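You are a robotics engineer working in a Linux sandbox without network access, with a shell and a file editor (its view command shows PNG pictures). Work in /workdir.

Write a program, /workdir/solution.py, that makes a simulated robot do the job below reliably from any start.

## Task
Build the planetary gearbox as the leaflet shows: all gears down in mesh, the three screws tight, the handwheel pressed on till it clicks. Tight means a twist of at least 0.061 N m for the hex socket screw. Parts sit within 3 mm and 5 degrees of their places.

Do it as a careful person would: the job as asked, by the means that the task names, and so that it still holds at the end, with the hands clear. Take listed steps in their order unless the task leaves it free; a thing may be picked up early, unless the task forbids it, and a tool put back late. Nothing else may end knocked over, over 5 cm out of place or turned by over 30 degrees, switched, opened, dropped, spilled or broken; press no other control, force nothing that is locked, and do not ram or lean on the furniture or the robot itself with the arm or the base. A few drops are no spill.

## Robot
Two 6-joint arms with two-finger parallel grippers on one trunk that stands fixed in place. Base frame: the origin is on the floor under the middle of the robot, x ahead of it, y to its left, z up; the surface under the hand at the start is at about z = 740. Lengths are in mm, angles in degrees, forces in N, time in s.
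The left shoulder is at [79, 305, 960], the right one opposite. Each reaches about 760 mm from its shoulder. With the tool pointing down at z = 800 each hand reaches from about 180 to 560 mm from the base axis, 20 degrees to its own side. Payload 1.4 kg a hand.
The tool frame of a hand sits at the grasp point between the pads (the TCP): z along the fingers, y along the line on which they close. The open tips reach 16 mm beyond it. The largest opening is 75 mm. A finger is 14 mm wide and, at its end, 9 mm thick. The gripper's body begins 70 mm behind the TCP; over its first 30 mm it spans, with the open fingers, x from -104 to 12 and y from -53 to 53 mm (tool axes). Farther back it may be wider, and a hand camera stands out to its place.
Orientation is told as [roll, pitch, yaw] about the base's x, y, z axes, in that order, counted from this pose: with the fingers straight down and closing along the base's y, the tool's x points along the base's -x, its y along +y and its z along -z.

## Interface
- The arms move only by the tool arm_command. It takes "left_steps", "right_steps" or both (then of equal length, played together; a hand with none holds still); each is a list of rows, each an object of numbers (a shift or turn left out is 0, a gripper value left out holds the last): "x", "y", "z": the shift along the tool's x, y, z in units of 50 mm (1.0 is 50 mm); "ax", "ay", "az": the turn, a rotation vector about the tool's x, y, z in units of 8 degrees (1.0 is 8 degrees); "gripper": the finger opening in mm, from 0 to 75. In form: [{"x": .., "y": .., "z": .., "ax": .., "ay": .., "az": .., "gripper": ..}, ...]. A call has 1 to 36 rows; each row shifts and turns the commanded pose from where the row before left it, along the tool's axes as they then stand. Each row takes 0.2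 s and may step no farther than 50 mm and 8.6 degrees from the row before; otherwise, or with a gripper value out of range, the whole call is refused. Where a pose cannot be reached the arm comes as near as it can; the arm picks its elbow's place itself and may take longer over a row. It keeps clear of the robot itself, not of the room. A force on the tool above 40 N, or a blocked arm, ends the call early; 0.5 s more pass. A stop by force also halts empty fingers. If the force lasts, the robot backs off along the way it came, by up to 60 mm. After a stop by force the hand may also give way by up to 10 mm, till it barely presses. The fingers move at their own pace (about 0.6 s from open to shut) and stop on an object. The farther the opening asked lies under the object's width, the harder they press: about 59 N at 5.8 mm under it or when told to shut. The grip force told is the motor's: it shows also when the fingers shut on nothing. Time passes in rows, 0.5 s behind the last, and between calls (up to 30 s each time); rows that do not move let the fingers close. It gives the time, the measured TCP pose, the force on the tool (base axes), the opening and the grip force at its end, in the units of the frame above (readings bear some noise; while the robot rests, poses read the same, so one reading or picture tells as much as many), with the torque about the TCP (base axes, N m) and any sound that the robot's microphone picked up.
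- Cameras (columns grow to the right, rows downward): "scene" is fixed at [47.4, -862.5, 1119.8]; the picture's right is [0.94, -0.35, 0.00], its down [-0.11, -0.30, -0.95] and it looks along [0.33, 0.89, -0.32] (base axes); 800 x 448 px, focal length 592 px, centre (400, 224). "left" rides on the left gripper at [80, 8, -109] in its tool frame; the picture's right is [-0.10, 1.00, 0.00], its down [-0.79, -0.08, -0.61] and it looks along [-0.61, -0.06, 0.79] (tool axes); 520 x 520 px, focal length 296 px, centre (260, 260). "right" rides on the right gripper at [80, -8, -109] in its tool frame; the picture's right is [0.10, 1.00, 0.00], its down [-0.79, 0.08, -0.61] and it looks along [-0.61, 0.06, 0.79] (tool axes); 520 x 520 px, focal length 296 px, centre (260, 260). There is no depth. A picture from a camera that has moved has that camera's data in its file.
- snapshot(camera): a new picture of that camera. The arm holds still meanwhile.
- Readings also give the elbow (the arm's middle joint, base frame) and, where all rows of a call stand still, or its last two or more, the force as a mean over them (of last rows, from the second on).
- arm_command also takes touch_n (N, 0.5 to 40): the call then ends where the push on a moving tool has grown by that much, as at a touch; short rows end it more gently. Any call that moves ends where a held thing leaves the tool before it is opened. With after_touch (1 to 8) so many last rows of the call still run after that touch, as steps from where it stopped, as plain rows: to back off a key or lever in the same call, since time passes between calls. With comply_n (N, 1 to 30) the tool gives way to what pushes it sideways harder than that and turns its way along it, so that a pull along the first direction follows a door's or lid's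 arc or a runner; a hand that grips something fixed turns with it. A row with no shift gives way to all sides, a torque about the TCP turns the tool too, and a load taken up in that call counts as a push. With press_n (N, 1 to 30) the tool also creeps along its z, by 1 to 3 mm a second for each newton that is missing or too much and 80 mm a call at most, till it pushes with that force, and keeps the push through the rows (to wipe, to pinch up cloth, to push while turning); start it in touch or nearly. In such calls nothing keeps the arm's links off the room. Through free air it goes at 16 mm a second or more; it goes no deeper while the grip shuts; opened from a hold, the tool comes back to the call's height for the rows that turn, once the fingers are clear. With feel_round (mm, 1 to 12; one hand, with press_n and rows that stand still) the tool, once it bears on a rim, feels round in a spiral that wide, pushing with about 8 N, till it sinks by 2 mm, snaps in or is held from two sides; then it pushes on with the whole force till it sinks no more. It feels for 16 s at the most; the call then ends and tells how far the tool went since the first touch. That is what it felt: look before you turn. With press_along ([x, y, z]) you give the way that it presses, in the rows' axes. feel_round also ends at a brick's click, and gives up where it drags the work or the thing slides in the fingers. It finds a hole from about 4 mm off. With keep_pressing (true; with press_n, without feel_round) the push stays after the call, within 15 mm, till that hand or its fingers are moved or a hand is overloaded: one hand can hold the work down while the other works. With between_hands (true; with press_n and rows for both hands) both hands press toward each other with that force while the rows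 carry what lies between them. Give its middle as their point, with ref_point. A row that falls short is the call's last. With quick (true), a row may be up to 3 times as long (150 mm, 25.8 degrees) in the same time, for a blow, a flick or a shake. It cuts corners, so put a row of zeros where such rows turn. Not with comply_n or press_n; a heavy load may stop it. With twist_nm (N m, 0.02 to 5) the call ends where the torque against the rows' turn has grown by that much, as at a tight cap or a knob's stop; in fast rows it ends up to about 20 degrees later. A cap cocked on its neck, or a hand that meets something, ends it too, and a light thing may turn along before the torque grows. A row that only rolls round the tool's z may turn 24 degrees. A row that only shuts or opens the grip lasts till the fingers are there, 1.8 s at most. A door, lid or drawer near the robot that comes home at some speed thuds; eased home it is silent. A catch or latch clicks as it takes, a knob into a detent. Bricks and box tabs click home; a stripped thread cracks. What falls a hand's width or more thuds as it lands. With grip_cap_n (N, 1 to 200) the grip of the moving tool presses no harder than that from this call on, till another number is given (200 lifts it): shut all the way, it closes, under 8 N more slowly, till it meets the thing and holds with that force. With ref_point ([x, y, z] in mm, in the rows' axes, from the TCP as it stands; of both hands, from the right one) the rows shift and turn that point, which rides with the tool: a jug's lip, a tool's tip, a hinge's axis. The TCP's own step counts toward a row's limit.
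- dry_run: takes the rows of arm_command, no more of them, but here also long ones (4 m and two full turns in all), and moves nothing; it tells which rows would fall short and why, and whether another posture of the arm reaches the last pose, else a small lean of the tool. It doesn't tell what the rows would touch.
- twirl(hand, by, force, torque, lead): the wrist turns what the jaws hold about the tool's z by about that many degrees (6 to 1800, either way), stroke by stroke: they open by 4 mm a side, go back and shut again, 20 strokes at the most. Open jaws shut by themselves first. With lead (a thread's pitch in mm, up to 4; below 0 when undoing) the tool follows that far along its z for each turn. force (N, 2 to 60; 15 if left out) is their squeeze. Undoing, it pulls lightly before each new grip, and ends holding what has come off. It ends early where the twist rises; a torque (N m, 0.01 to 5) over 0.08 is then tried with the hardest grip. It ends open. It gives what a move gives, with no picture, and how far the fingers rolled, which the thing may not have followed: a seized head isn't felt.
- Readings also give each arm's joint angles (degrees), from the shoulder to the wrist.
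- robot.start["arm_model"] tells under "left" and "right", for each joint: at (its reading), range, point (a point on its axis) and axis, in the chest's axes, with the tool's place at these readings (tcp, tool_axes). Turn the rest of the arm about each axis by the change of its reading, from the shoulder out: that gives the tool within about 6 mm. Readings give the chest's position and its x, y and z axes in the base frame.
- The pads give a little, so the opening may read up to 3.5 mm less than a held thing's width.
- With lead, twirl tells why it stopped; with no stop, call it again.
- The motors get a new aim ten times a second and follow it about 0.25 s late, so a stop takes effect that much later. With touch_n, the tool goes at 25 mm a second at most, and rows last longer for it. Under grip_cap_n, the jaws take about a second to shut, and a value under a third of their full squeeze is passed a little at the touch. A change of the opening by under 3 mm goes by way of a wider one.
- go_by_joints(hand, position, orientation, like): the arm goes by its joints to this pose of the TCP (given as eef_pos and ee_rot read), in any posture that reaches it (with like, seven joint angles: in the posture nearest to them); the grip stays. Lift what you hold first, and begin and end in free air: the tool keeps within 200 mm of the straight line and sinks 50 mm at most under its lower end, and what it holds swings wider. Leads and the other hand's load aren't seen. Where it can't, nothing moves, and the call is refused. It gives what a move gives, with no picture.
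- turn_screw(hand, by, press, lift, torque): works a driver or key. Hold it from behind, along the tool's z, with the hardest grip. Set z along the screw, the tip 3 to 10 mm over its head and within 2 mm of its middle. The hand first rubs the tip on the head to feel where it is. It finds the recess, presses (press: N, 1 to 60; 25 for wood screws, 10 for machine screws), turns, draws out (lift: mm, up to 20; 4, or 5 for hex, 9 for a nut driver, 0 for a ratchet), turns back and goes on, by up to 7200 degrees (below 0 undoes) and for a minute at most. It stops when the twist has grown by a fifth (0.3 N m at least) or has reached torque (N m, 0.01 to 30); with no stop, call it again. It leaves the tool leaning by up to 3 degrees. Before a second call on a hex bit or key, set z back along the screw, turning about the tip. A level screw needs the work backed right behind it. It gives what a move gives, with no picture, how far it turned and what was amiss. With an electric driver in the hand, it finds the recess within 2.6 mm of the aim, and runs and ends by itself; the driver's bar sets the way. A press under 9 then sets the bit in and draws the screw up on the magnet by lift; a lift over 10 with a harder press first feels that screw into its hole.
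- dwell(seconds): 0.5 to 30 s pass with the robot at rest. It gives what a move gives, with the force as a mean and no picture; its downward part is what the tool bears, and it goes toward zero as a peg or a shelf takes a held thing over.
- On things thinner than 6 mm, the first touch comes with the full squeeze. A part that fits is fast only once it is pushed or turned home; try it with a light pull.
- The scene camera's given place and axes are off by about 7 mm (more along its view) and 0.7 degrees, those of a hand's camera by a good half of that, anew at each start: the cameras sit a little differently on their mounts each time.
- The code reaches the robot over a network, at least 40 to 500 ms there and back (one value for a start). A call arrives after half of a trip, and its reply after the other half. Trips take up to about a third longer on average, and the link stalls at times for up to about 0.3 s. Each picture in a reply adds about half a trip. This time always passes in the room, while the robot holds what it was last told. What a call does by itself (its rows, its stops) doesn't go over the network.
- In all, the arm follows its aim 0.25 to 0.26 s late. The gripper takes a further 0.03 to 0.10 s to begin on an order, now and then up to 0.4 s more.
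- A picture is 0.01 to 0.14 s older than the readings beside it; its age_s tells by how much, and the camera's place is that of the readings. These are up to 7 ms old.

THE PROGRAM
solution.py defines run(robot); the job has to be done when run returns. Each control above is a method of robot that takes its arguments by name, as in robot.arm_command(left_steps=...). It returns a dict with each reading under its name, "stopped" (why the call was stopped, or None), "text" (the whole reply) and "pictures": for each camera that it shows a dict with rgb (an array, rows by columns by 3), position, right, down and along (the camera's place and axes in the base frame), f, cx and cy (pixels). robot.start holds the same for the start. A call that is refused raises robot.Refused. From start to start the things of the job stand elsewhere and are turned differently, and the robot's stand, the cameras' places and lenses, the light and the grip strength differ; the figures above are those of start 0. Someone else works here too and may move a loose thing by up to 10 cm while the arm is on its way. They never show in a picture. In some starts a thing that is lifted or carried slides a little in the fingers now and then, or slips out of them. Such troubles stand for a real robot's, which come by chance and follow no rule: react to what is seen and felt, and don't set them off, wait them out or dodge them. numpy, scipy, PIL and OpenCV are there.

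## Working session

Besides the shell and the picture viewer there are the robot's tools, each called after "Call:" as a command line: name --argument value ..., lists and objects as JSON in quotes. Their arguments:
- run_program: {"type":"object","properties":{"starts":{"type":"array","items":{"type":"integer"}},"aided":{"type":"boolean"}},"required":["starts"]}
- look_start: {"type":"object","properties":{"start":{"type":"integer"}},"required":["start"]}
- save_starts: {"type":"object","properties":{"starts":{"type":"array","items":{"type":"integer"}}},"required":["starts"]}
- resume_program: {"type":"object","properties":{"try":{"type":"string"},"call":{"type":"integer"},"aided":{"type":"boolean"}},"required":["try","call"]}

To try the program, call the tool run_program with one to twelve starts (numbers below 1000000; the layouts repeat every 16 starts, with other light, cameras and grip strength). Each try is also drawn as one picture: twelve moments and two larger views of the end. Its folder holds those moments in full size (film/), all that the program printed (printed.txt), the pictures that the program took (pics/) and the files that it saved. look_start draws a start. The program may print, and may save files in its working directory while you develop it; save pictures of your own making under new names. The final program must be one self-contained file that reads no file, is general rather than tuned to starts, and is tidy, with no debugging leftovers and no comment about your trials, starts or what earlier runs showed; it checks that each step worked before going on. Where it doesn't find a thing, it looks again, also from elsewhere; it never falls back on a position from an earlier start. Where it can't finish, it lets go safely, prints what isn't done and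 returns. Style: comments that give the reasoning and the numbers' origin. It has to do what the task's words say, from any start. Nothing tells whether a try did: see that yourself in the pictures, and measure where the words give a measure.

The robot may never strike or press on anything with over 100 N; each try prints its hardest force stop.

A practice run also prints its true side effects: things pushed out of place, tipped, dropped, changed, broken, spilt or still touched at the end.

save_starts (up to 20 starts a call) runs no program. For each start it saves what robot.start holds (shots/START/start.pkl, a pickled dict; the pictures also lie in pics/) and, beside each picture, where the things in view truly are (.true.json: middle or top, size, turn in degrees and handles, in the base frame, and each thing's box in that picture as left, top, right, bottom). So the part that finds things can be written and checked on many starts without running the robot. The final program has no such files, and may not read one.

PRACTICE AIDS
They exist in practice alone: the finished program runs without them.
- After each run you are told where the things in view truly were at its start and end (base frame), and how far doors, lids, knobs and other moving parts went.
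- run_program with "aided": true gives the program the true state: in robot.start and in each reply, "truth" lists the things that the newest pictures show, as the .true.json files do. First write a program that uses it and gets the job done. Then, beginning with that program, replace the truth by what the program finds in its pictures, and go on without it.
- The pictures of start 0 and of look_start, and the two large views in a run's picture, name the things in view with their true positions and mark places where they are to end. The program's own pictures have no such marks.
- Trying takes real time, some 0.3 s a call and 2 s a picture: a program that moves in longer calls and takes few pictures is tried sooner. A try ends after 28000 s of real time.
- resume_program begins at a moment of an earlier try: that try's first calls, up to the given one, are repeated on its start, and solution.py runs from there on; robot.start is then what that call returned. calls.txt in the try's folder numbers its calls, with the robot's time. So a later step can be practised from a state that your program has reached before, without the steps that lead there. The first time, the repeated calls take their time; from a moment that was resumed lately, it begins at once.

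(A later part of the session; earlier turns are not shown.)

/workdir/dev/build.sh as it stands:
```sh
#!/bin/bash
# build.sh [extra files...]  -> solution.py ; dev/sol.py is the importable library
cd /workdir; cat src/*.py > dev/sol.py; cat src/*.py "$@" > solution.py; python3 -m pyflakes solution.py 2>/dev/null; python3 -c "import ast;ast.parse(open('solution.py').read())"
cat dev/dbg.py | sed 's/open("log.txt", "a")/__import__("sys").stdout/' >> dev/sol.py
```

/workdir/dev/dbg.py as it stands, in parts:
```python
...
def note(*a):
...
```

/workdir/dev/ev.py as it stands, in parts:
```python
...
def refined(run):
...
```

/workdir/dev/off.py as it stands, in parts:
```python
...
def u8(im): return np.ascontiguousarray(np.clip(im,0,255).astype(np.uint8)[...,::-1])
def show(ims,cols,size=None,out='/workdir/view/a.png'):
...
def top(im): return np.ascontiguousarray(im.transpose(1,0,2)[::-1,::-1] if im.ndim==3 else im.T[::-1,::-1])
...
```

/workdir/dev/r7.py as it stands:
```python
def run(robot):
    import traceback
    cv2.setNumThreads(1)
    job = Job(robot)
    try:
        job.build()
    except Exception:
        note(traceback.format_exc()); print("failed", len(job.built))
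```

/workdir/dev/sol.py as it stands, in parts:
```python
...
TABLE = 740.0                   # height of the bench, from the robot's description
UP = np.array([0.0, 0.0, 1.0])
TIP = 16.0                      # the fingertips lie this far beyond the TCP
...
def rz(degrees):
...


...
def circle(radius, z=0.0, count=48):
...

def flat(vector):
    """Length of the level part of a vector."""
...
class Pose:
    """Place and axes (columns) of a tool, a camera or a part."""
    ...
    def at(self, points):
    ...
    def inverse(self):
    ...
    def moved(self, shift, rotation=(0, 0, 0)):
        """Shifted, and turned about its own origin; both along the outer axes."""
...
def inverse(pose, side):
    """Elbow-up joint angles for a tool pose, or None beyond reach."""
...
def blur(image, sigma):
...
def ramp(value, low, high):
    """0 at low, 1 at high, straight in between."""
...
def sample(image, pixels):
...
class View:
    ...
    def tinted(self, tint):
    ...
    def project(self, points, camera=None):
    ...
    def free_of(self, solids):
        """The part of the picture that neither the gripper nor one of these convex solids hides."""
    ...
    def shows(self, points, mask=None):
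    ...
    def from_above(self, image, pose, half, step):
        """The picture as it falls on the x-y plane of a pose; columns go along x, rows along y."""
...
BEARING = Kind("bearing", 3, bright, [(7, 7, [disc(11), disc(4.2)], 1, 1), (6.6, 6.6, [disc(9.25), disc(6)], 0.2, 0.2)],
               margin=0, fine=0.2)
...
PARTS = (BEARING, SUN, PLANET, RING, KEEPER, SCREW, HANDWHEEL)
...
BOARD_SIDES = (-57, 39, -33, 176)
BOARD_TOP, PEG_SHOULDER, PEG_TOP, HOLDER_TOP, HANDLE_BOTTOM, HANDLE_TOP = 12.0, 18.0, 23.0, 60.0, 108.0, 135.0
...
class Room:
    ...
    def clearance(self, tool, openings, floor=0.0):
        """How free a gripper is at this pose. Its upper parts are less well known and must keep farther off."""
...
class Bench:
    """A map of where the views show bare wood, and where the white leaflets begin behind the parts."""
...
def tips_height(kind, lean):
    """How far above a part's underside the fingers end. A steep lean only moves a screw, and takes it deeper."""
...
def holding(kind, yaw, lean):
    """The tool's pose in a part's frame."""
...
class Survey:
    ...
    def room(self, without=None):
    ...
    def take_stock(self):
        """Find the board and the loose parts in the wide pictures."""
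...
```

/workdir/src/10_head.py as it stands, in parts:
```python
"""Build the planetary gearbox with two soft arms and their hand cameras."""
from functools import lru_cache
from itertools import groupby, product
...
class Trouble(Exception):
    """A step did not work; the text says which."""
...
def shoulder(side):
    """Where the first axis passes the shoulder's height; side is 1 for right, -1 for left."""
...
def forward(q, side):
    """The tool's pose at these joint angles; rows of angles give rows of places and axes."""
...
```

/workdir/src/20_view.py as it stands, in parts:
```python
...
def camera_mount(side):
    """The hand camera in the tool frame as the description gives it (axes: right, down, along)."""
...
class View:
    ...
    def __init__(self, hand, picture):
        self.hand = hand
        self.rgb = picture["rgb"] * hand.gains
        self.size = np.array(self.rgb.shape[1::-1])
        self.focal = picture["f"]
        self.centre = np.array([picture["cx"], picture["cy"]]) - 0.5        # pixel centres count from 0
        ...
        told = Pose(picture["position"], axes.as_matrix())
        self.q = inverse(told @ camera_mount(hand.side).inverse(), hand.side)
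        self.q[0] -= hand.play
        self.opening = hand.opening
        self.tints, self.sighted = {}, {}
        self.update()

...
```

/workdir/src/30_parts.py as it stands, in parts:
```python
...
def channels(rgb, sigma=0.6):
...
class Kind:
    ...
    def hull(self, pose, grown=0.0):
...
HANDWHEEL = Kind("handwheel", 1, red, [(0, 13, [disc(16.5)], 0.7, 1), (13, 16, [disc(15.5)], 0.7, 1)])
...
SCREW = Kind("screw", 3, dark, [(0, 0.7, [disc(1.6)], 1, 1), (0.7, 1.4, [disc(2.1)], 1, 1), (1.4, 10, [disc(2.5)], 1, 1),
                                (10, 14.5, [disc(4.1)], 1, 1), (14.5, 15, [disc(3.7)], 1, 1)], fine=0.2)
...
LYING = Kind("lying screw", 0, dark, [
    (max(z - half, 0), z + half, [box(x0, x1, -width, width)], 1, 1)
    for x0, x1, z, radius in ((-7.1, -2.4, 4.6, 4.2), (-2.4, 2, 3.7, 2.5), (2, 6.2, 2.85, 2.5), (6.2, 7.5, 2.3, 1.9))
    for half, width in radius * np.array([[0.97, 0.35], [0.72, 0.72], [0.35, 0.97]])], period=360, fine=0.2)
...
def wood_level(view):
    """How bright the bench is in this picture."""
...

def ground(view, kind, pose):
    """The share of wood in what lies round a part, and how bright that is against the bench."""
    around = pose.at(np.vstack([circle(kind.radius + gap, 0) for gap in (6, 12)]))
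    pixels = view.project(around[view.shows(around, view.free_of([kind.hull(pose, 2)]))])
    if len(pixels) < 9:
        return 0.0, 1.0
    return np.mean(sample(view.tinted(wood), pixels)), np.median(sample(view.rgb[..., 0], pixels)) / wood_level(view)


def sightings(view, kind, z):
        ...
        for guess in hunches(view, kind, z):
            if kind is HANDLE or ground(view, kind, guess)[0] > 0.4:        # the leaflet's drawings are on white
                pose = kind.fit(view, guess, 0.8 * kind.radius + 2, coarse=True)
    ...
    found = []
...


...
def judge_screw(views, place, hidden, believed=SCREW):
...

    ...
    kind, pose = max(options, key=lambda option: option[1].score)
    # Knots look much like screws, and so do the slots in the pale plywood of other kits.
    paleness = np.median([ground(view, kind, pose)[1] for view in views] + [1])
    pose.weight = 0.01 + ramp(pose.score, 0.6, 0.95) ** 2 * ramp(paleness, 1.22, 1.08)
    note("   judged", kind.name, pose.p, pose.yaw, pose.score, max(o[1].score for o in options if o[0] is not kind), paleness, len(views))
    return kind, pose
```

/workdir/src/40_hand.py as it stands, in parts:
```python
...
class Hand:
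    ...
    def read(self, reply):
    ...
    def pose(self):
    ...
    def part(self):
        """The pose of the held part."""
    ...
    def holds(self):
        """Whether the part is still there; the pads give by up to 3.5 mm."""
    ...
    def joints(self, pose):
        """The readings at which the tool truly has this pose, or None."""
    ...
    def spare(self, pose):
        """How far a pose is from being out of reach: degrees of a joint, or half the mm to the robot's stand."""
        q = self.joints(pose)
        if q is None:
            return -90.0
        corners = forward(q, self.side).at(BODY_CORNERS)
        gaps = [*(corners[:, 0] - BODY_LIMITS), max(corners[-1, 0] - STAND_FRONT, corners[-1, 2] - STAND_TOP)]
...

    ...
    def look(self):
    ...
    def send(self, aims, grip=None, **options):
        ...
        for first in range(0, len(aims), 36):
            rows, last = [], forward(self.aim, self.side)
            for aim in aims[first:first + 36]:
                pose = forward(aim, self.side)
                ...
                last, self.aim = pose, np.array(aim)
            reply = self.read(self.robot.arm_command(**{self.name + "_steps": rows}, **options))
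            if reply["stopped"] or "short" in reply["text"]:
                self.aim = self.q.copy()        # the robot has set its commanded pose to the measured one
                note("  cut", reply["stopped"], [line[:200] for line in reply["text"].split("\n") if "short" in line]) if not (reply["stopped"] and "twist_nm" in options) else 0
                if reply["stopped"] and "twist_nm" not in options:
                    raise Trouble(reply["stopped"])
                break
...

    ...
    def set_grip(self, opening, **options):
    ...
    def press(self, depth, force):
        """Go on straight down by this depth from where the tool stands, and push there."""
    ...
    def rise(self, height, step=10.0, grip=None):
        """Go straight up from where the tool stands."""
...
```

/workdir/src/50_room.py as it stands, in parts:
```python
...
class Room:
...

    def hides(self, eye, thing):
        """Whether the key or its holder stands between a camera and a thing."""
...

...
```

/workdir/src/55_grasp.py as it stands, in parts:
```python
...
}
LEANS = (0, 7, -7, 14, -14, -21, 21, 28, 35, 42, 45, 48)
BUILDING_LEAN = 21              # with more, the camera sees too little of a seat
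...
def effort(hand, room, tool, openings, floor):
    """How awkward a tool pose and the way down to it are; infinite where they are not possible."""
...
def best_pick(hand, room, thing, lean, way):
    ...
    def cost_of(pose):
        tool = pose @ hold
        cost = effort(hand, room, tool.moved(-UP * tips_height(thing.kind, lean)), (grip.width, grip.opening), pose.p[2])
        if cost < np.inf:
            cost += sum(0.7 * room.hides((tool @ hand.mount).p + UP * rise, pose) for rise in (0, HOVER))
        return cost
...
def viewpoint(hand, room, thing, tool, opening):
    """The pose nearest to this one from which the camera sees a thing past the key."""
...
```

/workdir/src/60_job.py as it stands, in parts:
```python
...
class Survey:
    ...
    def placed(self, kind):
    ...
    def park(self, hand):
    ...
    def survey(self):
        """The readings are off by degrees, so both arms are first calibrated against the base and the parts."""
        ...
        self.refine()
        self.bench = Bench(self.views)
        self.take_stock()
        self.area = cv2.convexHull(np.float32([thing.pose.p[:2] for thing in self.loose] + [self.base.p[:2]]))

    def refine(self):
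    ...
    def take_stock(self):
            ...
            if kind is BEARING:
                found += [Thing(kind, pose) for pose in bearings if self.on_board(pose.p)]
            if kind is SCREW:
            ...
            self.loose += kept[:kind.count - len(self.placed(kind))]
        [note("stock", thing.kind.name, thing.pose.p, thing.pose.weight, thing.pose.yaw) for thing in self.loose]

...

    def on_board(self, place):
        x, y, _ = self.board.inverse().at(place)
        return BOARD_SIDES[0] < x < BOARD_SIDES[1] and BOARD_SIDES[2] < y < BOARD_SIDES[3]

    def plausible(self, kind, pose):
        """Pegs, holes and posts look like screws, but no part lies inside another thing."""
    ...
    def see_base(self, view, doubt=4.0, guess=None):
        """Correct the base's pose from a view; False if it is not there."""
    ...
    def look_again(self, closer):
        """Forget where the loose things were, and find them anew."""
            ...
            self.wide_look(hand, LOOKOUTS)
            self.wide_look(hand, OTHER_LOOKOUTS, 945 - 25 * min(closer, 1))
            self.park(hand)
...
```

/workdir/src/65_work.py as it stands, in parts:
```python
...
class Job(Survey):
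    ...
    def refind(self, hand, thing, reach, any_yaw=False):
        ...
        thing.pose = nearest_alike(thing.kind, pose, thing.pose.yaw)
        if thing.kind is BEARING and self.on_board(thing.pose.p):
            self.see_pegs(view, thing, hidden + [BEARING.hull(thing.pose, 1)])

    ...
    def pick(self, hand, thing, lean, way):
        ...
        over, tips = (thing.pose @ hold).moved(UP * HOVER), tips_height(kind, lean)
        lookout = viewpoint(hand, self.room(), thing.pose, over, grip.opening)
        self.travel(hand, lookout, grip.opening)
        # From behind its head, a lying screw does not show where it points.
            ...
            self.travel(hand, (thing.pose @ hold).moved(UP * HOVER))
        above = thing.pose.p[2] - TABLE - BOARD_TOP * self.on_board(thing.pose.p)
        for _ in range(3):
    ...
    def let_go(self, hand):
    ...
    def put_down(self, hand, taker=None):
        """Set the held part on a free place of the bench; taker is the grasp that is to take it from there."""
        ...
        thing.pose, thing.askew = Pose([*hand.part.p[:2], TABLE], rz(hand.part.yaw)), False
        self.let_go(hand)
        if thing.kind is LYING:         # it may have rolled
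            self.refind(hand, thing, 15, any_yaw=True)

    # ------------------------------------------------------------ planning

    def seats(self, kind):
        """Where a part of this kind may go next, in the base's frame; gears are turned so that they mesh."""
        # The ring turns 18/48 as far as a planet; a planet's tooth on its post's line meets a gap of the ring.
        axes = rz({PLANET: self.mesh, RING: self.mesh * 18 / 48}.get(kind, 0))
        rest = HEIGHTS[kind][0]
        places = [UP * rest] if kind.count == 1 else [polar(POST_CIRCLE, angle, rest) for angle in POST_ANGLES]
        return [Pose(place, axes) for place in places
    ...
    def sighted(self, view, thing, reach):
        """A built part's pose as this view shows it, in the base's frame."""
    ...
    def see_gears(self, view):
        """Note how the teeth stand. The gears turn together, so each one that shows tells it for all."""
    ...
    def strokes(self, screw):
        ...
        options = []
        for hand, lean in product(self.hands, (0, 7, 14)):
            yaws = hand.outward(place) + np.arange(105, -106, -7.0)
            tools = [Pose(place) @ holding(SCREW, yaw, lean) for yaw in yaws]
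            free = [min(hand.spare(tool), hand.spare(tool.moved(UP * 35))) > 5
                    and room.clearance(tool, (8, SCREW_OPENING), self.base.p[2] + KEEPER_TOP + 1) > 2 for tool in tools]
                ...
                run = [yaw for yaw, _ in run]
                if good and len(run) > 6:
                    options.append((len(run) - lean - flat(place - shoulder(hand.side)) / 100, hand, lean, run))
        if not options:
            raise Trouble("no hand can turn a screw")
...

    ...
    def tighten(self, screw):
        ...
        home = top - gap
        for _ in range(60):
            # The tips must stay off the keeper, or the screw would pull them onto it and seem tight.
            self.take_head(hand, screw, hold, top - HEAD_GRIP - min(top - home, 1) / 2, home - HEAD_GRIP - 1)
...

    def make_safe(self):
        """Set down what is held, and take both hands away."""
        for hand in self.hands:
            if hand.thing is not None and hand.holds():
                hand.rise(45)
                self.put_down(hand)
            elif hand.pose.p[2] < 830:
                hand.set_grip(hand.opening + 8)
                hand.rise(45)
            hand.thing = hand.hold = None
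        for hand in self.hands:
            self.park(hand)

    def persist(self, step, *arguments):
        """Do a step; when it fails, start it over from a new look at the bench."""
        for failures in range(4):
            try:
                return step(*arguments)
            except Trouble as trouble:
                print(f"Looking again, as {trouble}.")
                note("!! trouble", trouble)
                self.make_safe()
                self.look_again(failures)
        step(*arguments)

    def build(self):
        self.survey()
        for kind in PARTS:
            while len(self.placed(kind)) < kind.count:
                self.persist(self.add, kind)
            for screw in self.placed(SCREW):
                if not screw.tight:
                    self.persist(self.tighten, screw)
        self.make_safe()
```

```bash
cd /workdir; python3 - <<'E'
import re
p='src/30_parts.py';s=open(p).read()
s=s.replace('''def ground(view, kind, pose):
    """The share of wood in what lies round a part, and how bright that is against the bench."""
    around = pose.at(np.vstack([circle(kind.radius + gap, 0) for gap in (6, 12)]))
    pixels = view.project(around[view.shows(around, view.free_of([kind.hull(pose, 2)]))])
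    if len(pixels) < 9:
        return 0.0, 1.0
    return np.mean(sample(view.tinted(wood), pixels)), np.median(sample(view.rgb[..., 0], pixels)) / wood_level(view)
''','''def grain(rgb):
    r = channels(rgb, 0.7)[0]
    return np.abs(r / blur(r, 2.0) - 1)


def surroundings(view, kind, pose):
    """The pixels round a part that show wood, and their share of all that lies round it."""
    around = pose.at(np.vstack([circle(kind.radius + gap, 0) for gap in (6, 12)]))
    pixels = view.project(around[view.shows(around, view.free_of([kind.hull(pose, 2)]))])
    wooden = pixels[sample(view.tinted(wood), pixels) > 0.5]
    return wooden, len(wooden) / max(len(pixels), 9)
''')
s=s.replace("ground(view, kind, guess)[0] > 0.4:        # the leaflet's drawings are on white","surroundings(view, kind, guess)[1] > 0.4:      # the leaflet's drawings are on white")
s=s.replace('''    # Knots look much like screws, and so do the slots in the pale plywood of other kits.
    paleness = np.median([ground(view, kind, pose)[1] for view in views] + [1])
    pose.weight = 0.01 + ramp(pose.score, 0.6, 0.95) ** 2 * ramp(paleness, 1.22, 1.08)
    note("   judged", kind.name, pose.p, pose.yaw, pose.score, max(o[1].score for o in options if o[0] is not kind), paleness, len(views))
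''','''    # Knots look much like screws, but are less black; so do slots in the plywood of other kits, but it has no grain.
    core = pose.at(circle(2, kind.middle, 8))
    black = np.median([np.nan_to_num(sample(view.tinted(dark), view.project(core))).max() for view in views] or [0])
    grainy = np.median(np.hstack([sample(view.tinted(grain), surroundings(view, kind, pose)[0]) for view in views] + [0]))
    pose.weight = 0.01 + ramp(pose.score, 0.6, 0.95) ** 2 * ramp(black, 0.35, 0.6) * ramp(grainy, 0.003, 0.015)
    note("   judged", kind.name, pose.p, pose.yaw, pose.score, max(o[1].score for o in options if o[0] is not kind), grainy * 100, black, len(views))
''')
open(p,'w').write(s)
E
dev/build.sh dev/dbg.py dev/r7.py
cat > dev/t45.py <<'E'
from ev import *
sol.note=lambda *a:0
j=refined(sys.argv[1]);j.take_stock()
p=np.array([*map(float,sys.argv[2].split(',')),TABLE])
j.loose=[t for t in j.loose if t.kind in (SCREW,LYING,HANDWHEEL)]
th=min(j.loose,key=lambda t:flat(t.pose.p-p));room=j.room(th)
print('board',j.board.p,j.board.yaw,'screw in board',j.board.inverse().at(th.pose.p),'base',j.base.p,[ (t.kind.name,t.pose.p) for t in j.loose])
h=j.hands[0]
for lean in (-35,-28,-21,-14,0,14,21,28,35,42,45,48,55):
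    hold=holding(SCREW,0,lean);o=[]
    for yaw in range(-180,180,10):
        tool=(Pose(th.pose.p,rz(yaw))@hold)
        low=tool.moved(-UP*tips_height(SCREW,lean))
        sp=min(h.spare(low),h.spare(low.moved(UP*55)))
        if sp>0: o.append((room.clearance(low,(8.5,22.5),TABLE),room.clearance(tool,(8.5,22.5),TABLE),yaw,sp))
    print(lean,[tuple(np.round(x,1).tolist()) for x in sorted(o)[::-1][:3]],[tuple(np.round(x,1).tolist()) for x in sorted(o,key=lambda x:-x[1])[:1]])
pickle.dump((j.board.p,j.board.R,th.pose.p),open('/tmp/l10.pkl','wb'))
ims=[u8(top(v.from_above(v.rgb,Pose(p),150,0.6))) for v in sorted(j.views,key=lambda v:flat(v.camera.p-p))[:4]]
show(ims,2)
E
cd dev; python3 t45.py 019_start42 388,-311
```

```text
board [ 450.78 -299.81  740.  ] -1.2267626773231797 screw in board [-62.42 -12.67   0.  ] base [337.59  -3.86 740.  ] [('handwheel', array([ 575.48, -229.79,  740.  ])), ('screw', array([ 330.99, -239.89,  740.  ])), ('screw', array([451.25, -88.96, 740.  ])), ('screw', array([ 388.11, -311.14,  740.  ]))]
-35 [(-7.1, -1.4, 130.0, 5.4), (-7.2, -1.4, -130.0, 13.2), (-9.1, -1.4, 120.0, 18.7)] [(-7.2, -1.4, -130.0, 13.2)]
-28 [(-8.0, -1.5, 130.0, 3.0), (-8.0, -1.5, -130.0, 10.5), (-9.3, -1.5, 120.0, 15.5)] [(-8.0, -1.5, -130.0, 10.5)]
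-21 [(-9.0, -1.5, 130.0, 0.3), (-9.0, -1.5, -130.0, 7.6), (-9.4, -1.5, 120.0, 12.2)] [(-9.0, -1.5, -130.0, 7.6)]
-14 [(-9.9, -1.6, 120.0, 8.9), (-9.9, -1.6, -120.0, 15.7), (-9.9, -1.6, -130.0, 4.5)] [(-9.9, -1.6, -130.0, 4.5)]
0 [(-12.0, -1.8, -120.0, 8.4), (-12.0, -4.0, -110.0, 18.8), (-12.0, -9.3, -100.0, 28.9)] [(-12.0, -1.8, -120.0, 8.4)]
14 [(-11.9, -11.9, 80.0, 34.8), (-11.9, -11.3, 90.0, 24.5), (-11.9, -11.9, 40.0, 52.0)] [(-11.9, -11.3, 90.0, 24.5)]
21 [(-10.8, -10.8, -20.0, 43.0), (-11.9, -11.9, -50.0, 47.0), (-12.6, -12.6, -100.0, 16.3)] [(-10.8, -10.8, -20.0, 43.0)]
28 [(-11.4, -10.0, -30.0, 37.8), (-12.1, -12.1, 60.0, 47.2), (-12.6, -12.6, -50.0, 42.6)] [(-11.4, -10.0, -30.0, 37.8)]
35 [(-7.8, -6.8, -30.0, 31.5), (-9.4, -9.4, -40.0, 34.5), (-10.2, -10.2, 60.0, 44.8)] [(-7.8, -6.8, -30.0, 31.5)]
42 [(-3.6, -2.1, 0.0, 21.1), (-3.6, -2.3, 10.0, 21.9), (-5.4, -4.5, -10.0, 21.5)] [(-3.6, -2.1, 0.0, 21.1)]
45 [(-3.2, -1.1, 0.0, 18.5), (-3.4, -2.0, -10.0, 18.9), (-3.6, -2.0, 10.0, 19.4)] [(-3.2, -1.1, 0.0, 18.5)]
48 [(-2.7, -1.3, 0.0, 16.1), (-3.6, -1.7, -10.0, 16.5), (-3.7, -1.7, 10.0, 17.1)] [(-2.7, -1.3, 0.0, 16.1)]
55 [(-1.8, -1.0, 0.0, 11.2), (-3.8, -2.6, 10.0, 12.4), (-4.1, -1.8, -10.0, 11.7)] [(-1.8, -1.0, 0.0, 11.2)]
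```

View /workdir/view/a.png

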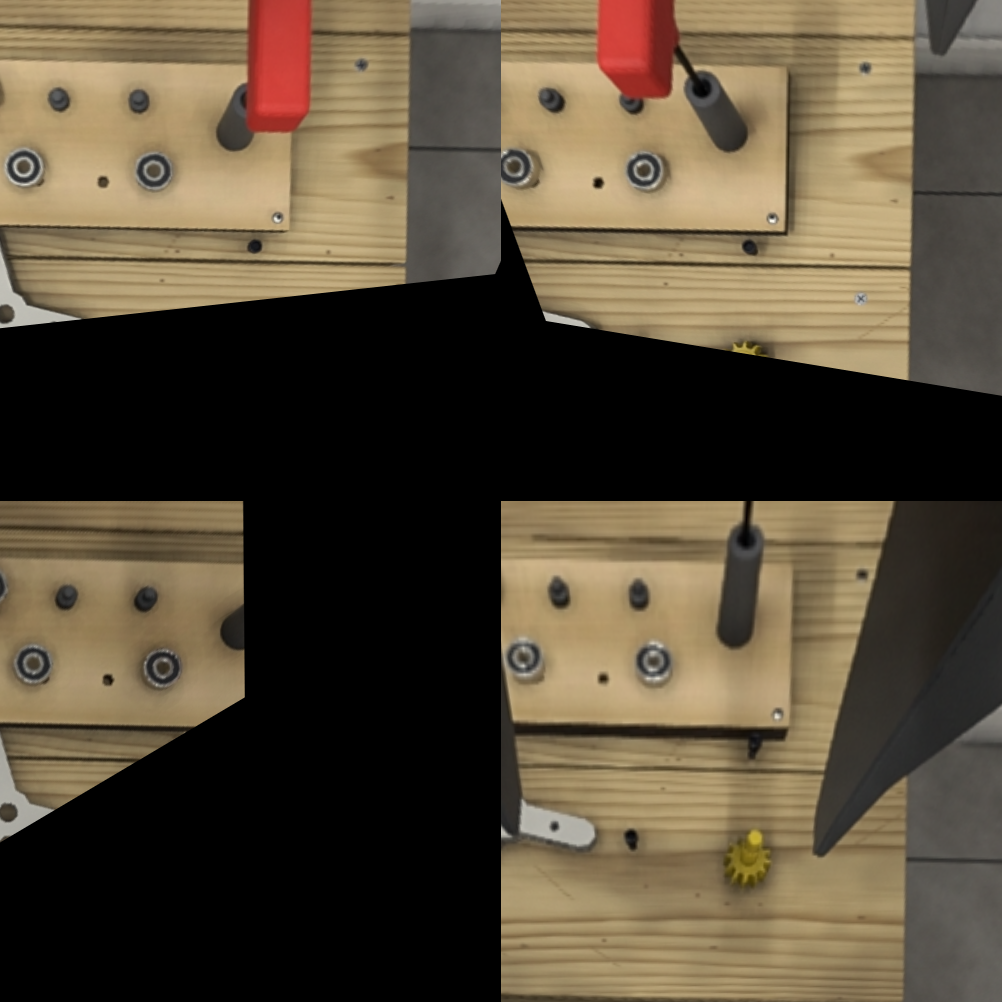

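```bash
cd /workdir; python3 - <<'E'
p='src/50_room.py';s=open(p).read()
s=s.replace('''    def hides(self, eye, thing):''','''    def on_board(self, place, margin=0.0):
        x, y, _ = self.board.inverse().at(place)
        return BOARD_SIDES[0] + margin < x < BOARD_SIDES[1] - margin and BOARD_SIDES[2] + margin < y < BOARD_SIDES[3] - margin

    def footing(self, tool, opening):
        """The height over the bench at which open fingertips meet the ground: one may come down on the board."""
        return BOARD_TOP * any(self.on_board(tool.at([0, side * (opening / 2 + 1), TIP]), 3) for side in (1, -1))

    def hides(self, eye, thing):''')
open(p,'w').write(s)
p='src/55_grasp.py';s=open(p).read()
s=s.replace('''        cost = effort(hand, room, tool.moved(-UP * tips_height(thing.kind, lean)), (grip.width, grip.opening), pose.p[2])
        if cost < np.inf:
            cost += sum(''','''        # A screw's head stands out over the board's edge, so a finger may rest on the board beside it.
        ledge = room.footing(tool, grip.opening) * (thing.kind is SCREW and lean <= BUILDING_LEAN)
        lowest = tool.moved(UP * (ledge - tips_height(thing.kind, lean)))
        cost = effort(hand, room, lowest, (grip.width, grip.opening), pose.p[2] + ledge) + ledge / 6
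        if cost < np.inf:
            cost += sum(''')
open(p,'w').write(s)
p='src/60_job.py';s=open(p).read()
s=s.replace('''    def on_board(self, place):
        x, y, _ = self.board.inverse().at(place)
        return BOARD_SIDES[0] < x < BOARD_SIDES[1] and BOARD_SIDES[2] < y < BOARD_SIDES[3]

''','')
s=s.replace("self.on_board(pose.p)","self.room().on_board(pose.p)")
open(p,'w').write(s)
p='src/65_work.py';s=open(p).read()
s=s.replace("if thing.kind is BEARING and self.on_board(thing.pose.p):","if thing.kind is BEARING and self.room().on_board(thing.pose.p):")
s=s.replace('''        lookout = viewpoint(hand, self.room(), thing.pose, over, grip.opening)
''','''        footing = self.room().footing(over, grip.opening)
        lookout = viewpoint(hand, self.room(), thing.pose, over, grip.opening)
''')
s=s.replace("above = thing.pose.p[2] - TABLE - BOARD_TOP * self.on_board(thing.pose.p)","above = thing.pose.p[2] - TABLE - footing")
open(p,'w').write(s)
E
grep -n "on_board" src/*.py; dev/build.sh dev/dbg.py dev/r7.py; cd dev; time timeout 500 python3 t20.py 019_start42 019_start38 009_start44 022_start68 025_start98 009_start37 019_start40 025_start105
```

```text
src/50_room.py:82:    def on_board(self, place, margin=0.0):
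src/50_room.py:88:        return BOARD_TOP * any(self.on_board(tool.at([0, side * (opening / 2 + 1), TIP]), 3) for side in (1, -1))
src/60_job.py:160:                found += [Thing(kind, pose) for pose in bearings if self.room().on_board(pose.p)]
src/65_work.py:60:        if thing.kind is BEARING and self.room().on_board(thing.pose.p):
019_start42
    screw [ 388. -311.] direct right -7 2.8 0.4 3.6
019_start38
    planet [529. 215.] direct left -7 0.2 3.4 3.6
    lying screw [423.  29.] direct left 45 0.1 1.3 1.8
    strokes right 0 77
009_start44
    bearing [ 513. -196.] direct right -7 6.0 0.0 7.3
    planet [588.   1.] relay right 35 0.0 0.0 inf
    screw [533.   7.] direct left -7 2.7 0.4 3.6
    screw [ 450. -186.] relay right 42 2.7 0.5 inf
022_start68
    bearing [ 426. -317.] relay right 42 0.1 0.0 7.6
    strokes right 0 84
025_start98
    bearing [ 505. -362.] direct right -14 5.8 0.0 7.9
    keeper [587. -46.] relay right 35 0.0 0.5 inf
    screw [ 656. -385.] relay right 35 0.1 0.4 inf
009_start37
019_start40
    planet [472. 100.] relay left 0 0.1 3.0 10.7
    planet [ 250. -105.] direct right -7 0.0 3.0 3.0
    planet [273. 252.] relay left 0 0.1 3.2 inf
    planet [ 250. -105.] direct right 0 0.1 3.2 3.3
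    strokes right 0 70
    strokes right 0 49
    TROUBLE no hand can take the handwheel
025_start105
    screw [597.  -1.] relay right 35 0.0 0.4 inf
    handwheel [ 686. -415.] relay right 45 0.1 0.1 inf
real	2m51.868s
user	5m28.493s
sys	0m5.671s
```

```bash
cd /workdir; cat > dev/t46.py <<'E'
from ev import *
sol.note=lambda *a:0
j=refined(sys.argv[1]);j.take_stock()
print('board',j.board.p,j.board.yaw,'base',j.base.p,j.base.yaw)
for t in j.loose: print(t.kind.name,t.pose.p,round(t.pose.weight,2),j.board.inverse().at(t.pose.p)[:2])
print([(n if isinstance(n,str) else n.name,p[:2].round(),t['centre'][:2]) for n,p,t in j.true if n in(HANDWHEEL,'gearbox base')])
print([h.offsets for h in j.hands])
P=Pose([420,0,TABLE]);acc=0;w=0
for v in j.views:
    t=np.arange(-450,451);m=v.from_above(v.free.astype(np.float32),P,450,1.0);X,Y=np.meshgrid(t+420,t)
    m=(m>0.99)/(((X-v.camera.p[0])**2+(Y-v.camera.p[1])**2+60**2)**3)
    acc=acc+v.from_above(v.rgb,P,450,1.0)*m[...,None];w=w+m
show([u8(top(acc/np.maximum(w,1e-30)[...,None]))[100:750]],1)
import pickle
pickle.dump(dict(backdrop=j.bench.backdrop),open('/tmp/bd.pkl','wb'))
print(np.interp(np.arange(-450,451,50),*j.bench.backdrop))
E
cd dev; python3 t46.py 019_start40
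```

```text
board [ 366.48 -395.29  740.  ] -0.16304536311223217 base [ 242.77 -240.71  740.  ] 114.7772488256173
ring gear [256.18  18.8  740.  ] 3.19 [-111.48  413.78]
keeper [437.62 -30.61 740.  ] 3.11 [ 70.1  364.88]
planet [308.16 164.16 740.  ] 3.35 [-59.92 559.29]
planet [273.23 252.15 740.  ] 3.0 [-95.1  647.17]
planet [472.24  99.8  740.  ] 2.7 [104.35 495.39]
handwheel [ 199.2  -370.65  740.  ] 2.98 [-167.36   24.17]
sun gear [ 430.77 -319.57  740.  ] 5.4 [64.07 75.91]
bearing [ 342.54 -321.09  752.  ] 3.49 [-24.15  74.13]
bearing [ 385.46 -340.44  752.  ] 2.06 [18.82 54.9 ]
bearing [ 368.51 -254.26  752.  ] 1.58 [  1.63 141.04]
screw [310.12 -82.98 740.  ] 0.95 [-57.25 312.15]
screw [ 464.   -217.44  740.  ] 0.93 [ 97.01 178.13]
screw [ 448.21 -169.51  740.  ] 0.93 [ 81.09 226.01]
[('gearbox base', array([ 243., -239.]), [245.0, -238.0]), ('handwheel', array([ 199., -367.]), [202.0, -366.0])]
[array([-0.28, -0.61,  0.52,  0.29,  0.94,  0.77]), array([-0.27,  1.56, -1.57,  0.74, -1.28, -3.32])]
[1195. 1195. 1195.  850.  530.  530.  530.  530.  530.  530.  530.  530.  530.  795.  795. 1195. 1195. 1195.  555.]
```

View /workdir/view/a.png

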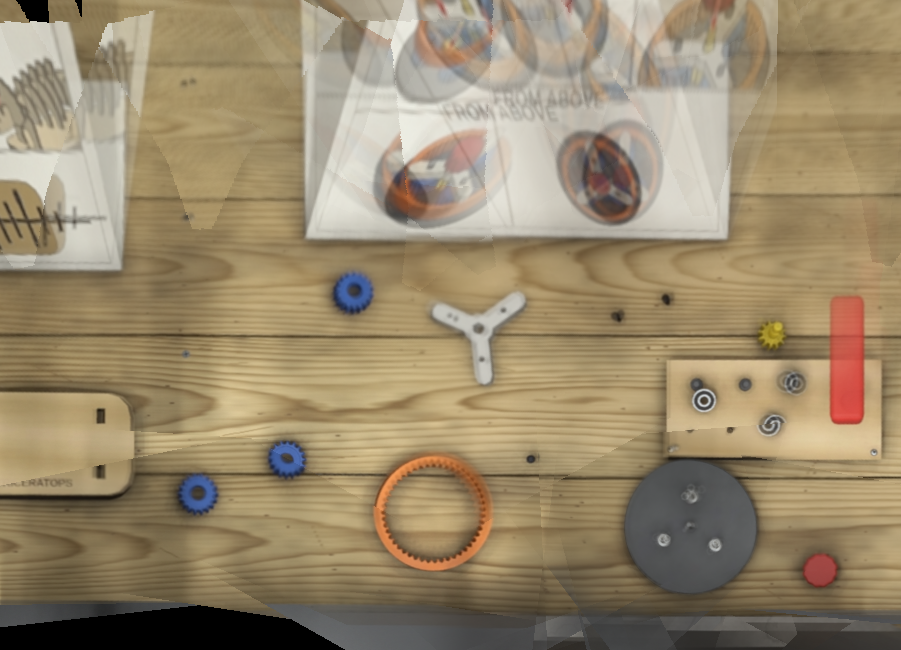

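```bash
cd /workdir; grep -h "^ built" runs/025_*/log.txt runs/023_*/log.txt runs/022_*/log.txt | awk '{k=$2; a[k]=a[k] "\n" $0} END {for (k in a) print a[k]}' | sed 's/^ built //' | awk '{printf "%s; ", $0; if (NR%4==0) print ""}' | sed 's/bearing/b/g; s/planet/p/g; s/ 0.0\]/]/g; s/ -0.0\]/]/g' | head -70
```

```text
; handwheel [0.8 1.4] 0.00 0.96 1.00; handwheel [-0.3 -0.1] 0.00 0.97 1.00; ; 
ring gear [-1.3 1.1] -0.10 0.93 0.90; ring gear [-1.7 -0.4] 0.14 0.92 0.89; ring gear [0.2 -1.5] -1.54 0.92 0.88; ring gear [-0.0 1.2] 1.20 0.93 0.86; 
ring gear [-0.5 1.1] -0.48 0.88 0.88; ; b [-0.3 -0.2] -0.00 0.67 1.00; b [-0.3 -0.2] -0.00 0.67 1.00; 
b [-0.1 -0.0] 0.00 0.85 1.00; b [-0.2 0.1] -0.00 0.61 1.00; b [-0.3 0.1] 0.00 0.68 1.00; b [-0.3] 0.00 0.67 1.00; 
b [-0.2 0.1] 0.00 0.79 1.00; b [-0.6 0.1] -0.00 0.71 1.00; b [-0.1 0.1] 0.00 0.83 1.00; b [0.1 -0.1] 0.00 0.73 1.00; 
b [-0.2 0.0] 0.00 0.66 1.00; b [-0.3 -0.1] 0.00 0.60 1.00; b [-0.5 0.2] 0.00 0.59 1.00; b [-0.2 0.1] 0.00 0.67 1.00; 
b [-0.1 -0.1] 0.00 0.67 1.00; b [-0.7 0.0] 0.00 0.71 1.00; b [-0.1 0.1] -0.00 0.82 1.00; b [-0.1 -0.1] -0.00 0.74 1.00; 
b [-0.4 -0.1] 0.00 0.70 1.00; b [-0.4 -0.1] -0.00 0.69 1.00; ; sun gear [-0.7 0.0] 0.52 0.90 1.00; 
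sun gear [-0.6 -0.2] 0.52 0.91 1.00; sun gear [-0.0 0.2] 0.06 0.92 1.00; sun gear [-0.9 -0.3] -0.31 0.89 1.00; sun gear [-0.6 -0.4] -0.44 0.89 1.00; 
sun gear [-0.7 -0.3] -0.30 0.88 1.00; sun gear [0.0 -0.2] 0.13 0.88 0.84; sun gear [0.4 0.1] 0.41 0.90 0.67; sun gear [-0.3 0.1] 0.11 0.91 0.93; 
sun gear [-0.4 -0.1] -0.27 0.87 0.92; sun gear [-0.6 -0.2] 0.19 0.89 0.60; sun gear [4.8 -11.7] -7.50 0.00 -0.00; sun gear [-2.7 -0.1] 1.79 0.86 0.21; 
sun gear [-1.9 0.0] -3.40 0.75 0.32; sun gear [1.7 -0.8] 2.78 0.72 0.39; sun gear [1.1 -1.1] 3.88 0.74 0.42; sun gear [-1.8 0.0] -12.66 0.75 0.30; 
sun gear [1.0 -0.8] -3.10 0.73 0.42; sun gear [0.0 -0.5] -2.53 0.73 0.40; sun gear [-2.5 0.2] -5.66 0.76 0.33; sun gear [-2.9 0.0] -8.52 0.79 0.28; 
sun gear [-3.5 -0.4] -7.50 0.00 0.04; sun gear [-1.4 0.4] 3.53 0.86 0.20; sun gear [-3.8 0.6] 3.27 0.86 0.27; sun gear [-1.0 0.1] -3.24 0.85 0.79; 
sun gear [-0.3 0.3] 0.70 0.91 1.00; sun gear [-0.5 0.2] 0.05 0.92 1.00; sun gear [-0.4 0.2] 0.07 0.91 1.00; sun gear [0.1 0.2] 0.02 0.92 0.88; 
sun gear [0.5 -0.3] 1.42 0.93 0.68; sun gear [-0.3 -0.4] 0.61 0.91 1.00; sun gear [-0.0 -0.3] 0.00 0.88 0.98; sun gear [0.4 -0.3] -1.45 0.89 0.65; 
sun gear [-0.6 -0.3] 1.84 0.84 0.87; sun gear [-0.7 -0.1] -0.24 0.77 0.86; sun gear [1.4 0.3] 4.47 0.80 0.55; ; 
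p [-0.9 -0.6] -0.20 0.97 0.97; p [-0.6 0.6] 0.26 0.97 0.97; p [-0.5 -0.5] 0.03 0.97 0.98; p [-0.6 -0.1] -0.35 0.97 0.97; 
p [-1.7 0.3] 0.42 0.97 1.00; p [-0.6 0.2] -0.01 0.97 0.97; p [-0.4 -0.3] 0.08 0.97 0.97; p [-0.3 -0.5] -0.34 0.97 0.97; 
p [-0.2 -0.2] -0.25 0.97 0.97; p [-0.4 0.4] 0.00 0.97 0.97; p [-0.3 -0.3] -0.23 0.97 0.97; p [-0.9 0.3] -0.34 0.93 1.00; 
p [-0.4 0.7] 0.98 0.92 0.72; p [-0.8] -0.55 0.94 0.95; p [-2.3 1.8] -0.37 0.95 0.20; p [-1.3 0.8] 1.66 0.91 0.51; 
p [-1.2 0.7] -0.77 0.88 0.88; p [-0.4 0.6] -0.30 0.93 0.54; p [-1.3 0.7] 0.01 0.92 0.28; p [-1.5 1.6] 0.04 0.95 0.37; 
p [-0.5 0.2] 1.33 0.93 0.93; p [-0.7 -0.3] 0.29 0.97 0.97; p [-0.7 -0.6] -0.26 0.97 0.97; p [-0.6 0.4] -0.00 0.97 0.96; 
p [-0.8 0.2] -1.00 0.96 0.59; p [-0.8 0.0] -2.04 0.95 0.91; p [-0.6 -0.0] 0.33 0.98 0.36; p [-1.7 0.4] 0.68 0.94 0.54; 
p [-1.0 0.6] -0.09 0.90 0.89; p [-0.8 0.2] -0.69 0.96 0.50; p [-0.7 0.5] 0.61 0.95 0.30; p [-1.5 1.7] 1.83 0.96 0.40; 
p [-0.7 0.3] -0.46 0.96 0.89; ; screw [-0.3 0.1] 0.00 0.95 1.00; screw [-0.3 -0.7] -0.00 0.95 1.00; 
screw [-1.4 0.5] 0.00 0.86 1.00; screw [-1.5 -0.4] 0.00 0.92 1.00; screw [-0.6 -0.4] 0.00 0.96 1.00; screw [-0.9 0.3] 0.00 0.97 1.00; 
screw [-1.2 0.4] 0.00 0.88 1.00; screw [-0.9 0.6] 0.00 0.93 1.00; screw [-0.8 -0.4] 0.00 0.89 1.00; screw [-1.6 0.4] 0.00 0.93 1.00; 
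screw [-0.8 -0.5] -0.00 0.92 1.00; screw [-0.8 0.4] -0.00 0.96 1.00; screw [-1.0 0.4] -0.00 0.91 1.00; screw [-0.8 0.4] -0.00 0.93 1.00; 
; keeper [0.0] 0.03 0.88 1.00; keeper [0.0 0.1] -0.02 0.85 1.00; keeper [0.1 -0.1] -0.04 0.86 1.00; 
keeper [-0.3 0.2] -0.03 0.84 1.00; keeper [-0.3 0.7] -0.03 0.87 1.00; 
```

```bash
cd /workdir; grep -E "^(==|!!)|heard|cut|SLID|  head" runs/025_start99/log.txt | cut -c1-150; sed -n '/== handwheel/,$p' runs/025_start99/log.txt | cut -c1-170
```

```text
== bearing [439.1 -81.6 752.0] direct right 0 0.00 0.01 0.01 3.01 t 55.20
== bearing [482.3 -86.5 752.0] direct right 0 0.36 0.00 0.54 3.00 t 178.80
== bearing [482.5 -132.3 752.0] direct right -7 3.85 0.00 4.68 6.92 t 240.20
== sun gear [480.0 64.5 740.0] direct left 0 0.09 1.78 1.86 4.78 t 91.80
== planet [531.9 353.2 740.0] direct left 0 0.04 0.00 0.04 3.00 t 347.50
== planet [343.5 397.2 740.0] direct left 0 0.00 0.07 0.07 3.07 t 394.70
== planet [587.3 425.6 740.0] relay left 21 0.00 0.17 4.11 3.88 t 432.00
== planet [371.9 -78.1 740.0] direct right 0 0.06 0.17 0.24 6.17 t 309.80
== ring gear [330.9 238.6 740.0] direct left 0 0.00 0.13 0.23 3.13 t 470.90
== keeper [523.6 159.1 740.0] direct left 0 0.31 0.53 0.84 3.53 t 580.40
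== screw [282.1 10.8 740.0] direct left 0 0.00 0.35 0.35 3.35 t 626.70
== screw [442.7 170.3 740.0] direct left 0 0.00 0.36 0.37 3.36 t 671.70
== screw [542.5 6.3 740.0] relay left 21 0.00 0.37 4.52 4.08 t 708.30
== screw [414.2 165.6 740.0] direct left 0 0.00 0.37 0.37 6.37 t 739.00
== tighten left 7 217 t 773.90
  head -0.29
== tighten left 7 217 t 1008.50
  head 0.25
== tighten left 0 196 t 1236.00
  head -0.12
== handwheel [320.8 -59.8 740.0] direct left 0 0.00 0.22 0.22 3.22 t 1483.00
  heard snap
== handwheel [320.8 -59.8 740.0] direct left 0 0.00 0.22 0.22 3.22 t 1483.00
 refind handwheel [0.7 -2.0 0.0] 0.00 0.98 1.00
   # 143 find
 touch [0.1 -0.5 2.9] [-0.3 0.1 0.5] [1.1 0.5 6.0]
 refind handwheel [-2.0 1.4 0.0] 0.00 0.93 1.00
   # 144 find
 at grasp [-2.8 0.4 1.5]
 at grasp [1.0 1.2 -0.5]
 shut 32.20 50.10 [1.0 1.1 -0.5]
   # 145 held
 held [1.1 0.2 18.0] [2.1 1.3 -0.0] 0.00 0.84 0.91 32.20
   # 146 held
 held [-0.8 -0.1 18.0] [-1.9 -0.3 0.0] 0.00 0.81 0.91 32.20
 base [-0.1 -0.2 1.9] -0.00 [-0.0 0.0] 64 0
 keeper [0.3 -0.1 26.5] 0.15 0.82 0.69
   # 147 held
 held [-0.6 -0.1 18.0] [0.2 0.0 0.0] 0.00 0.81 0.91 32.20
 base [-0.3 0.1 -0.6] 0.00 [-0.0 0.1] 61 0
 keeper [0.2 -0.2 26.5] -0.18 0.84 0.62
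 @ trial [0.9 -0.6 53.9 0.2 -0.3 -0.3] [0.4 0.6 0.5 -0.4 0.0 0.0]
 @ in [-0.5 -0.1 43.6 0.4 0.1 -0.1] [0.5 -0.7 0.5] aside [0.0 0.0 0.0] 0 0
  heard snap
 @ on [-1.4 1.3 37.8 0.3 0.0 -0.3] [-0.4 1.1 9.7]
 base [-0.5 0.1 0.8] -0.00 [0.0 0.0] 64 0
 keeper [0.4 -0.3 26.5] -0.30 0.39 1.00
   # 148 after
 built handwheel [-0.3 -0.1 -0.0] 0.00 0.97 1.00
```

```bash
cd /workdir; python3 - <<'E'
def sub(p,*pairs):
    s=open(p).read()
    for a,b in pairs:
        assert s.count(a)==1,(p,a,s.count(a))
        s=s.replace(a,b)
    open(p,'w').write(s)
sub('src/55_grasp.py',("LEANS = (0, 7, -7, 14, -14, -21, 21, 28, 35, 42, 45, 48)","LEANS = (0, 7, -7, 14, -14, 21, -21, 28, -28, 35, 42, 45, 48)"))
sub('src/20_view.py',('''        self.q = inverse(told @ camera_mount(hand.side).inverse(), hand.side)
        self.q[0] -= hand.play
''','''        q = inverse(told @ camera_mount(hand.side).inverse(), hand.side)       # it has more digits than the readings
        self.q = hand.q if q is None else q - [hand.play, 0, 0, 0, 0, 0]
'''))
sub('src/40_hand.py',('''            reply = self.read(self.robot.arm_command(**{self.name + "_steps": rows}, **options))
''','''            try:
                reply = self.read(self.robot.arm_command(**{self.name + "_steps": rows}, **options))
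            except self.robot.Refused as refusal:
                self.aim = before
                raise Trouble(f"the robot refused a move ({refusal})") from refusal
'''),("            rows, last = [], forward(self.aim, self.side)\n","            rows, before, last = [], self.aim, forward(self.aim, self.side)\n"),
('''            q = self.joints(pose)
            lead =''','''            q = self.joints(pose)
            if q is None:
                raise Trouble("a place is out of reach")
            lead ='''))
sub('src/60_job.py',('''        self.bench = Bench(self.views)
        self.take_stock()
        self.area = cv2.convexHull(np.float32([thing.pose.p[:2] for thing in self.loose] + [self.base.p[:2]]))
''','''        self.bench = Bench(self.views)
'''),('''        [note("stock",''','''        if self.area is None:           # where the parts lay at first, the bench is known to be free for them
            self.area = cv2.convexHull(np.float32([thing.pose.p[:2] for thing in self.loose] + [self.base.p[:2]]))
        [note("stock",'''),("945 - 25 * min(closer, 1))","920 if closer else 945)"))
sub('src/65_work.py',('''        self.let_go(hand)
        view = hand.look()
        self.see_base(view)
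        self.see_gears(view)
        self.sighted(view, thing, 6)
''','''        self.let_go(hand)
        for _ in range(3):
            view = hand.look()
            self.see_base(view)
            self.see_gears(view)
            seen = self.sighted(view, thing, 6)
            if seen.score > 0.45 and flat(seen.p - thing.pose.p) < 4.5:
                return
            hand.rise(25)
        self.built.remove(thing)
        raise Trouble(f"the {kind.name} does not show on its seat")
'''),("product(self.hands, (0, 7, 14)):","product(self.hands, (0, 7, -7, 14, -14)):"),
("hand.spare(tool.moved(UP * 35))) > 5","hand.spare(tool.moved(UP * 35))) > 4"),
('''                if good and len(run) > 6:
                    options.append((len(run) - lean - flat(place - shoulder(hand.side)) / 100, hand, lean, run))
''','''                if good and len(run) > 3:           # a leaning finger grips less of the head
                    worth = np.log(len(run) - 1) - (lean / 11) ** 2 - flat(place - shoulder(hand.side)) / 2000
                    options.append((worth, hand, lean, run))
'''),("        for _ in range(60):\n","        for _ in range(30 + int(2500 / (yaws[0] - yaws[-1]))):\n"))
s=open('src/65_work.py').read()
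i=s.index("    def make_safe(self):")
s=s[:i]+'''    def make_safe(self):
        """Set down what is held, and take both hands away."""
        for hand in self.hands:
            if hand.thing is not None and hand.holds():
                hand.rise(45)
                self.put_down(hand)
            elif hand.pose.p[2] < 830:
                hand.set_grip(min(hand.opening + 8, 75))
                hand.rise(45)
            hand.thing = hand.hold = None
        for hand in self.hands:
            self.park(hand)

    def persist(self, step, *arguments):
        """Do a step; when it fails, start it over from a new look at the bench."""
        for failures in range(5):
            try:
                if failures:
                    self.make_safe()
                    self.look_again(closer=failures > 1)
                return step(*arguments)
            except Trouble as trouble:
                print(f"A step failed: {trouble}.")
                note("!! trouble", trouble)
        raise Trouble("one step failed five times")

    def build(self):
        """The leaflet's order: bearings, sun, planets, ring, keeper, screws, handwheel."""
        self.survey()
        self.persist(self.take_stock)
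        for kind in PARTS:
            while len(self.placed(kind)) < kind.count:
                self.persist(self.add, kind)
            # All three screws go in before one is turned: they keep the keeper on its posts.
            for screw in self.placed(SCREW):
                if not screw.tight:
                    self.persist(self.tighten, screw)

    def withdraw(self):
        """Leave the bench with empty hands; a part for which no free place is found is set down where it hangs."""
        for _ in range(3):
            try:
                return self.make_safe()
            except Trouble as trouble:
                print(f"Clearing the hands failed: {trouble}.")
            for hand in self.hands:
                with suppress(Trouble):
                    if hand.thing is not None and hand.holds():
                        hand.press(hand.part.p[2] - TABLE, 0)
                        self.let_go(hand)

    def undone(self):
        missing = [(kind.count - len(self.placed(kind)), kind.name) for kind in PARTS]
        slack = sum(not screw.tight for screw in self.placed(SCREW))
        return [f"{count} x {name} to put in" for count, name in missing if count] + [f"{slack} x screw to tighten"] * (slack > 0)


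def run(robot):
    cv2.setNumThreads(1)            # the pictures are small; more threads only cost processor time
    job = Job(robot)
    try:
        job.build()
    except Trouble as trouble:
        print(f"Giving up: {trouble}.")
    job.withdraw()
    print("Not done: " + ", ".join(job.undone()) if job.undone() else "The gearbox is built.")
'''
open('src/65_work.py','w').write(s)
sub('src/10_head.py',("from functools import","from contextlib import suppress\nfrom functools import"))
open('dev/r7.py','w').write('''_run = run
def run(robot):
    import traceback, resource
    try:
        _run(robot)
    except Exception:
        note(traceback.format_exc()); print("CRASH", traceback.format_exc()[-300:])
    note("maxrss MB", resource.getrusage(resource.RUSAGE_SELF).ru_maxrss / 1024, "cpu", time.process_time())
''')
E
dev/build.sh dev/dbg.py dev/r7.py; cd dev; time timeout 500 python3 t20.py 019_start40 019_start38
```

```text
019_start40
    planet [472. 100.] relay left 0 0.1 3.0 10.7
    planet [ 250. -105.] direct right -7 0.0 3.0 3.0
    planet [273. 252.] relay left 0 0.1 3.2 inf
    planet [ 250. -105.] direct right 0 0.1 3.2 3.3
    strokes right 0 70
    strokes right 0 56
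    TROUBLE no hand can take the handwheel
019_start38
    planet [529. 215.] direct left -7 0.2 3.4 3.6
    lying screw [423.  29.] direct left 45 0.1 1.3 1.8
    strokes right 0 77
real	0m46.177s
user	1m27.992s
sys	0m1.405s
```

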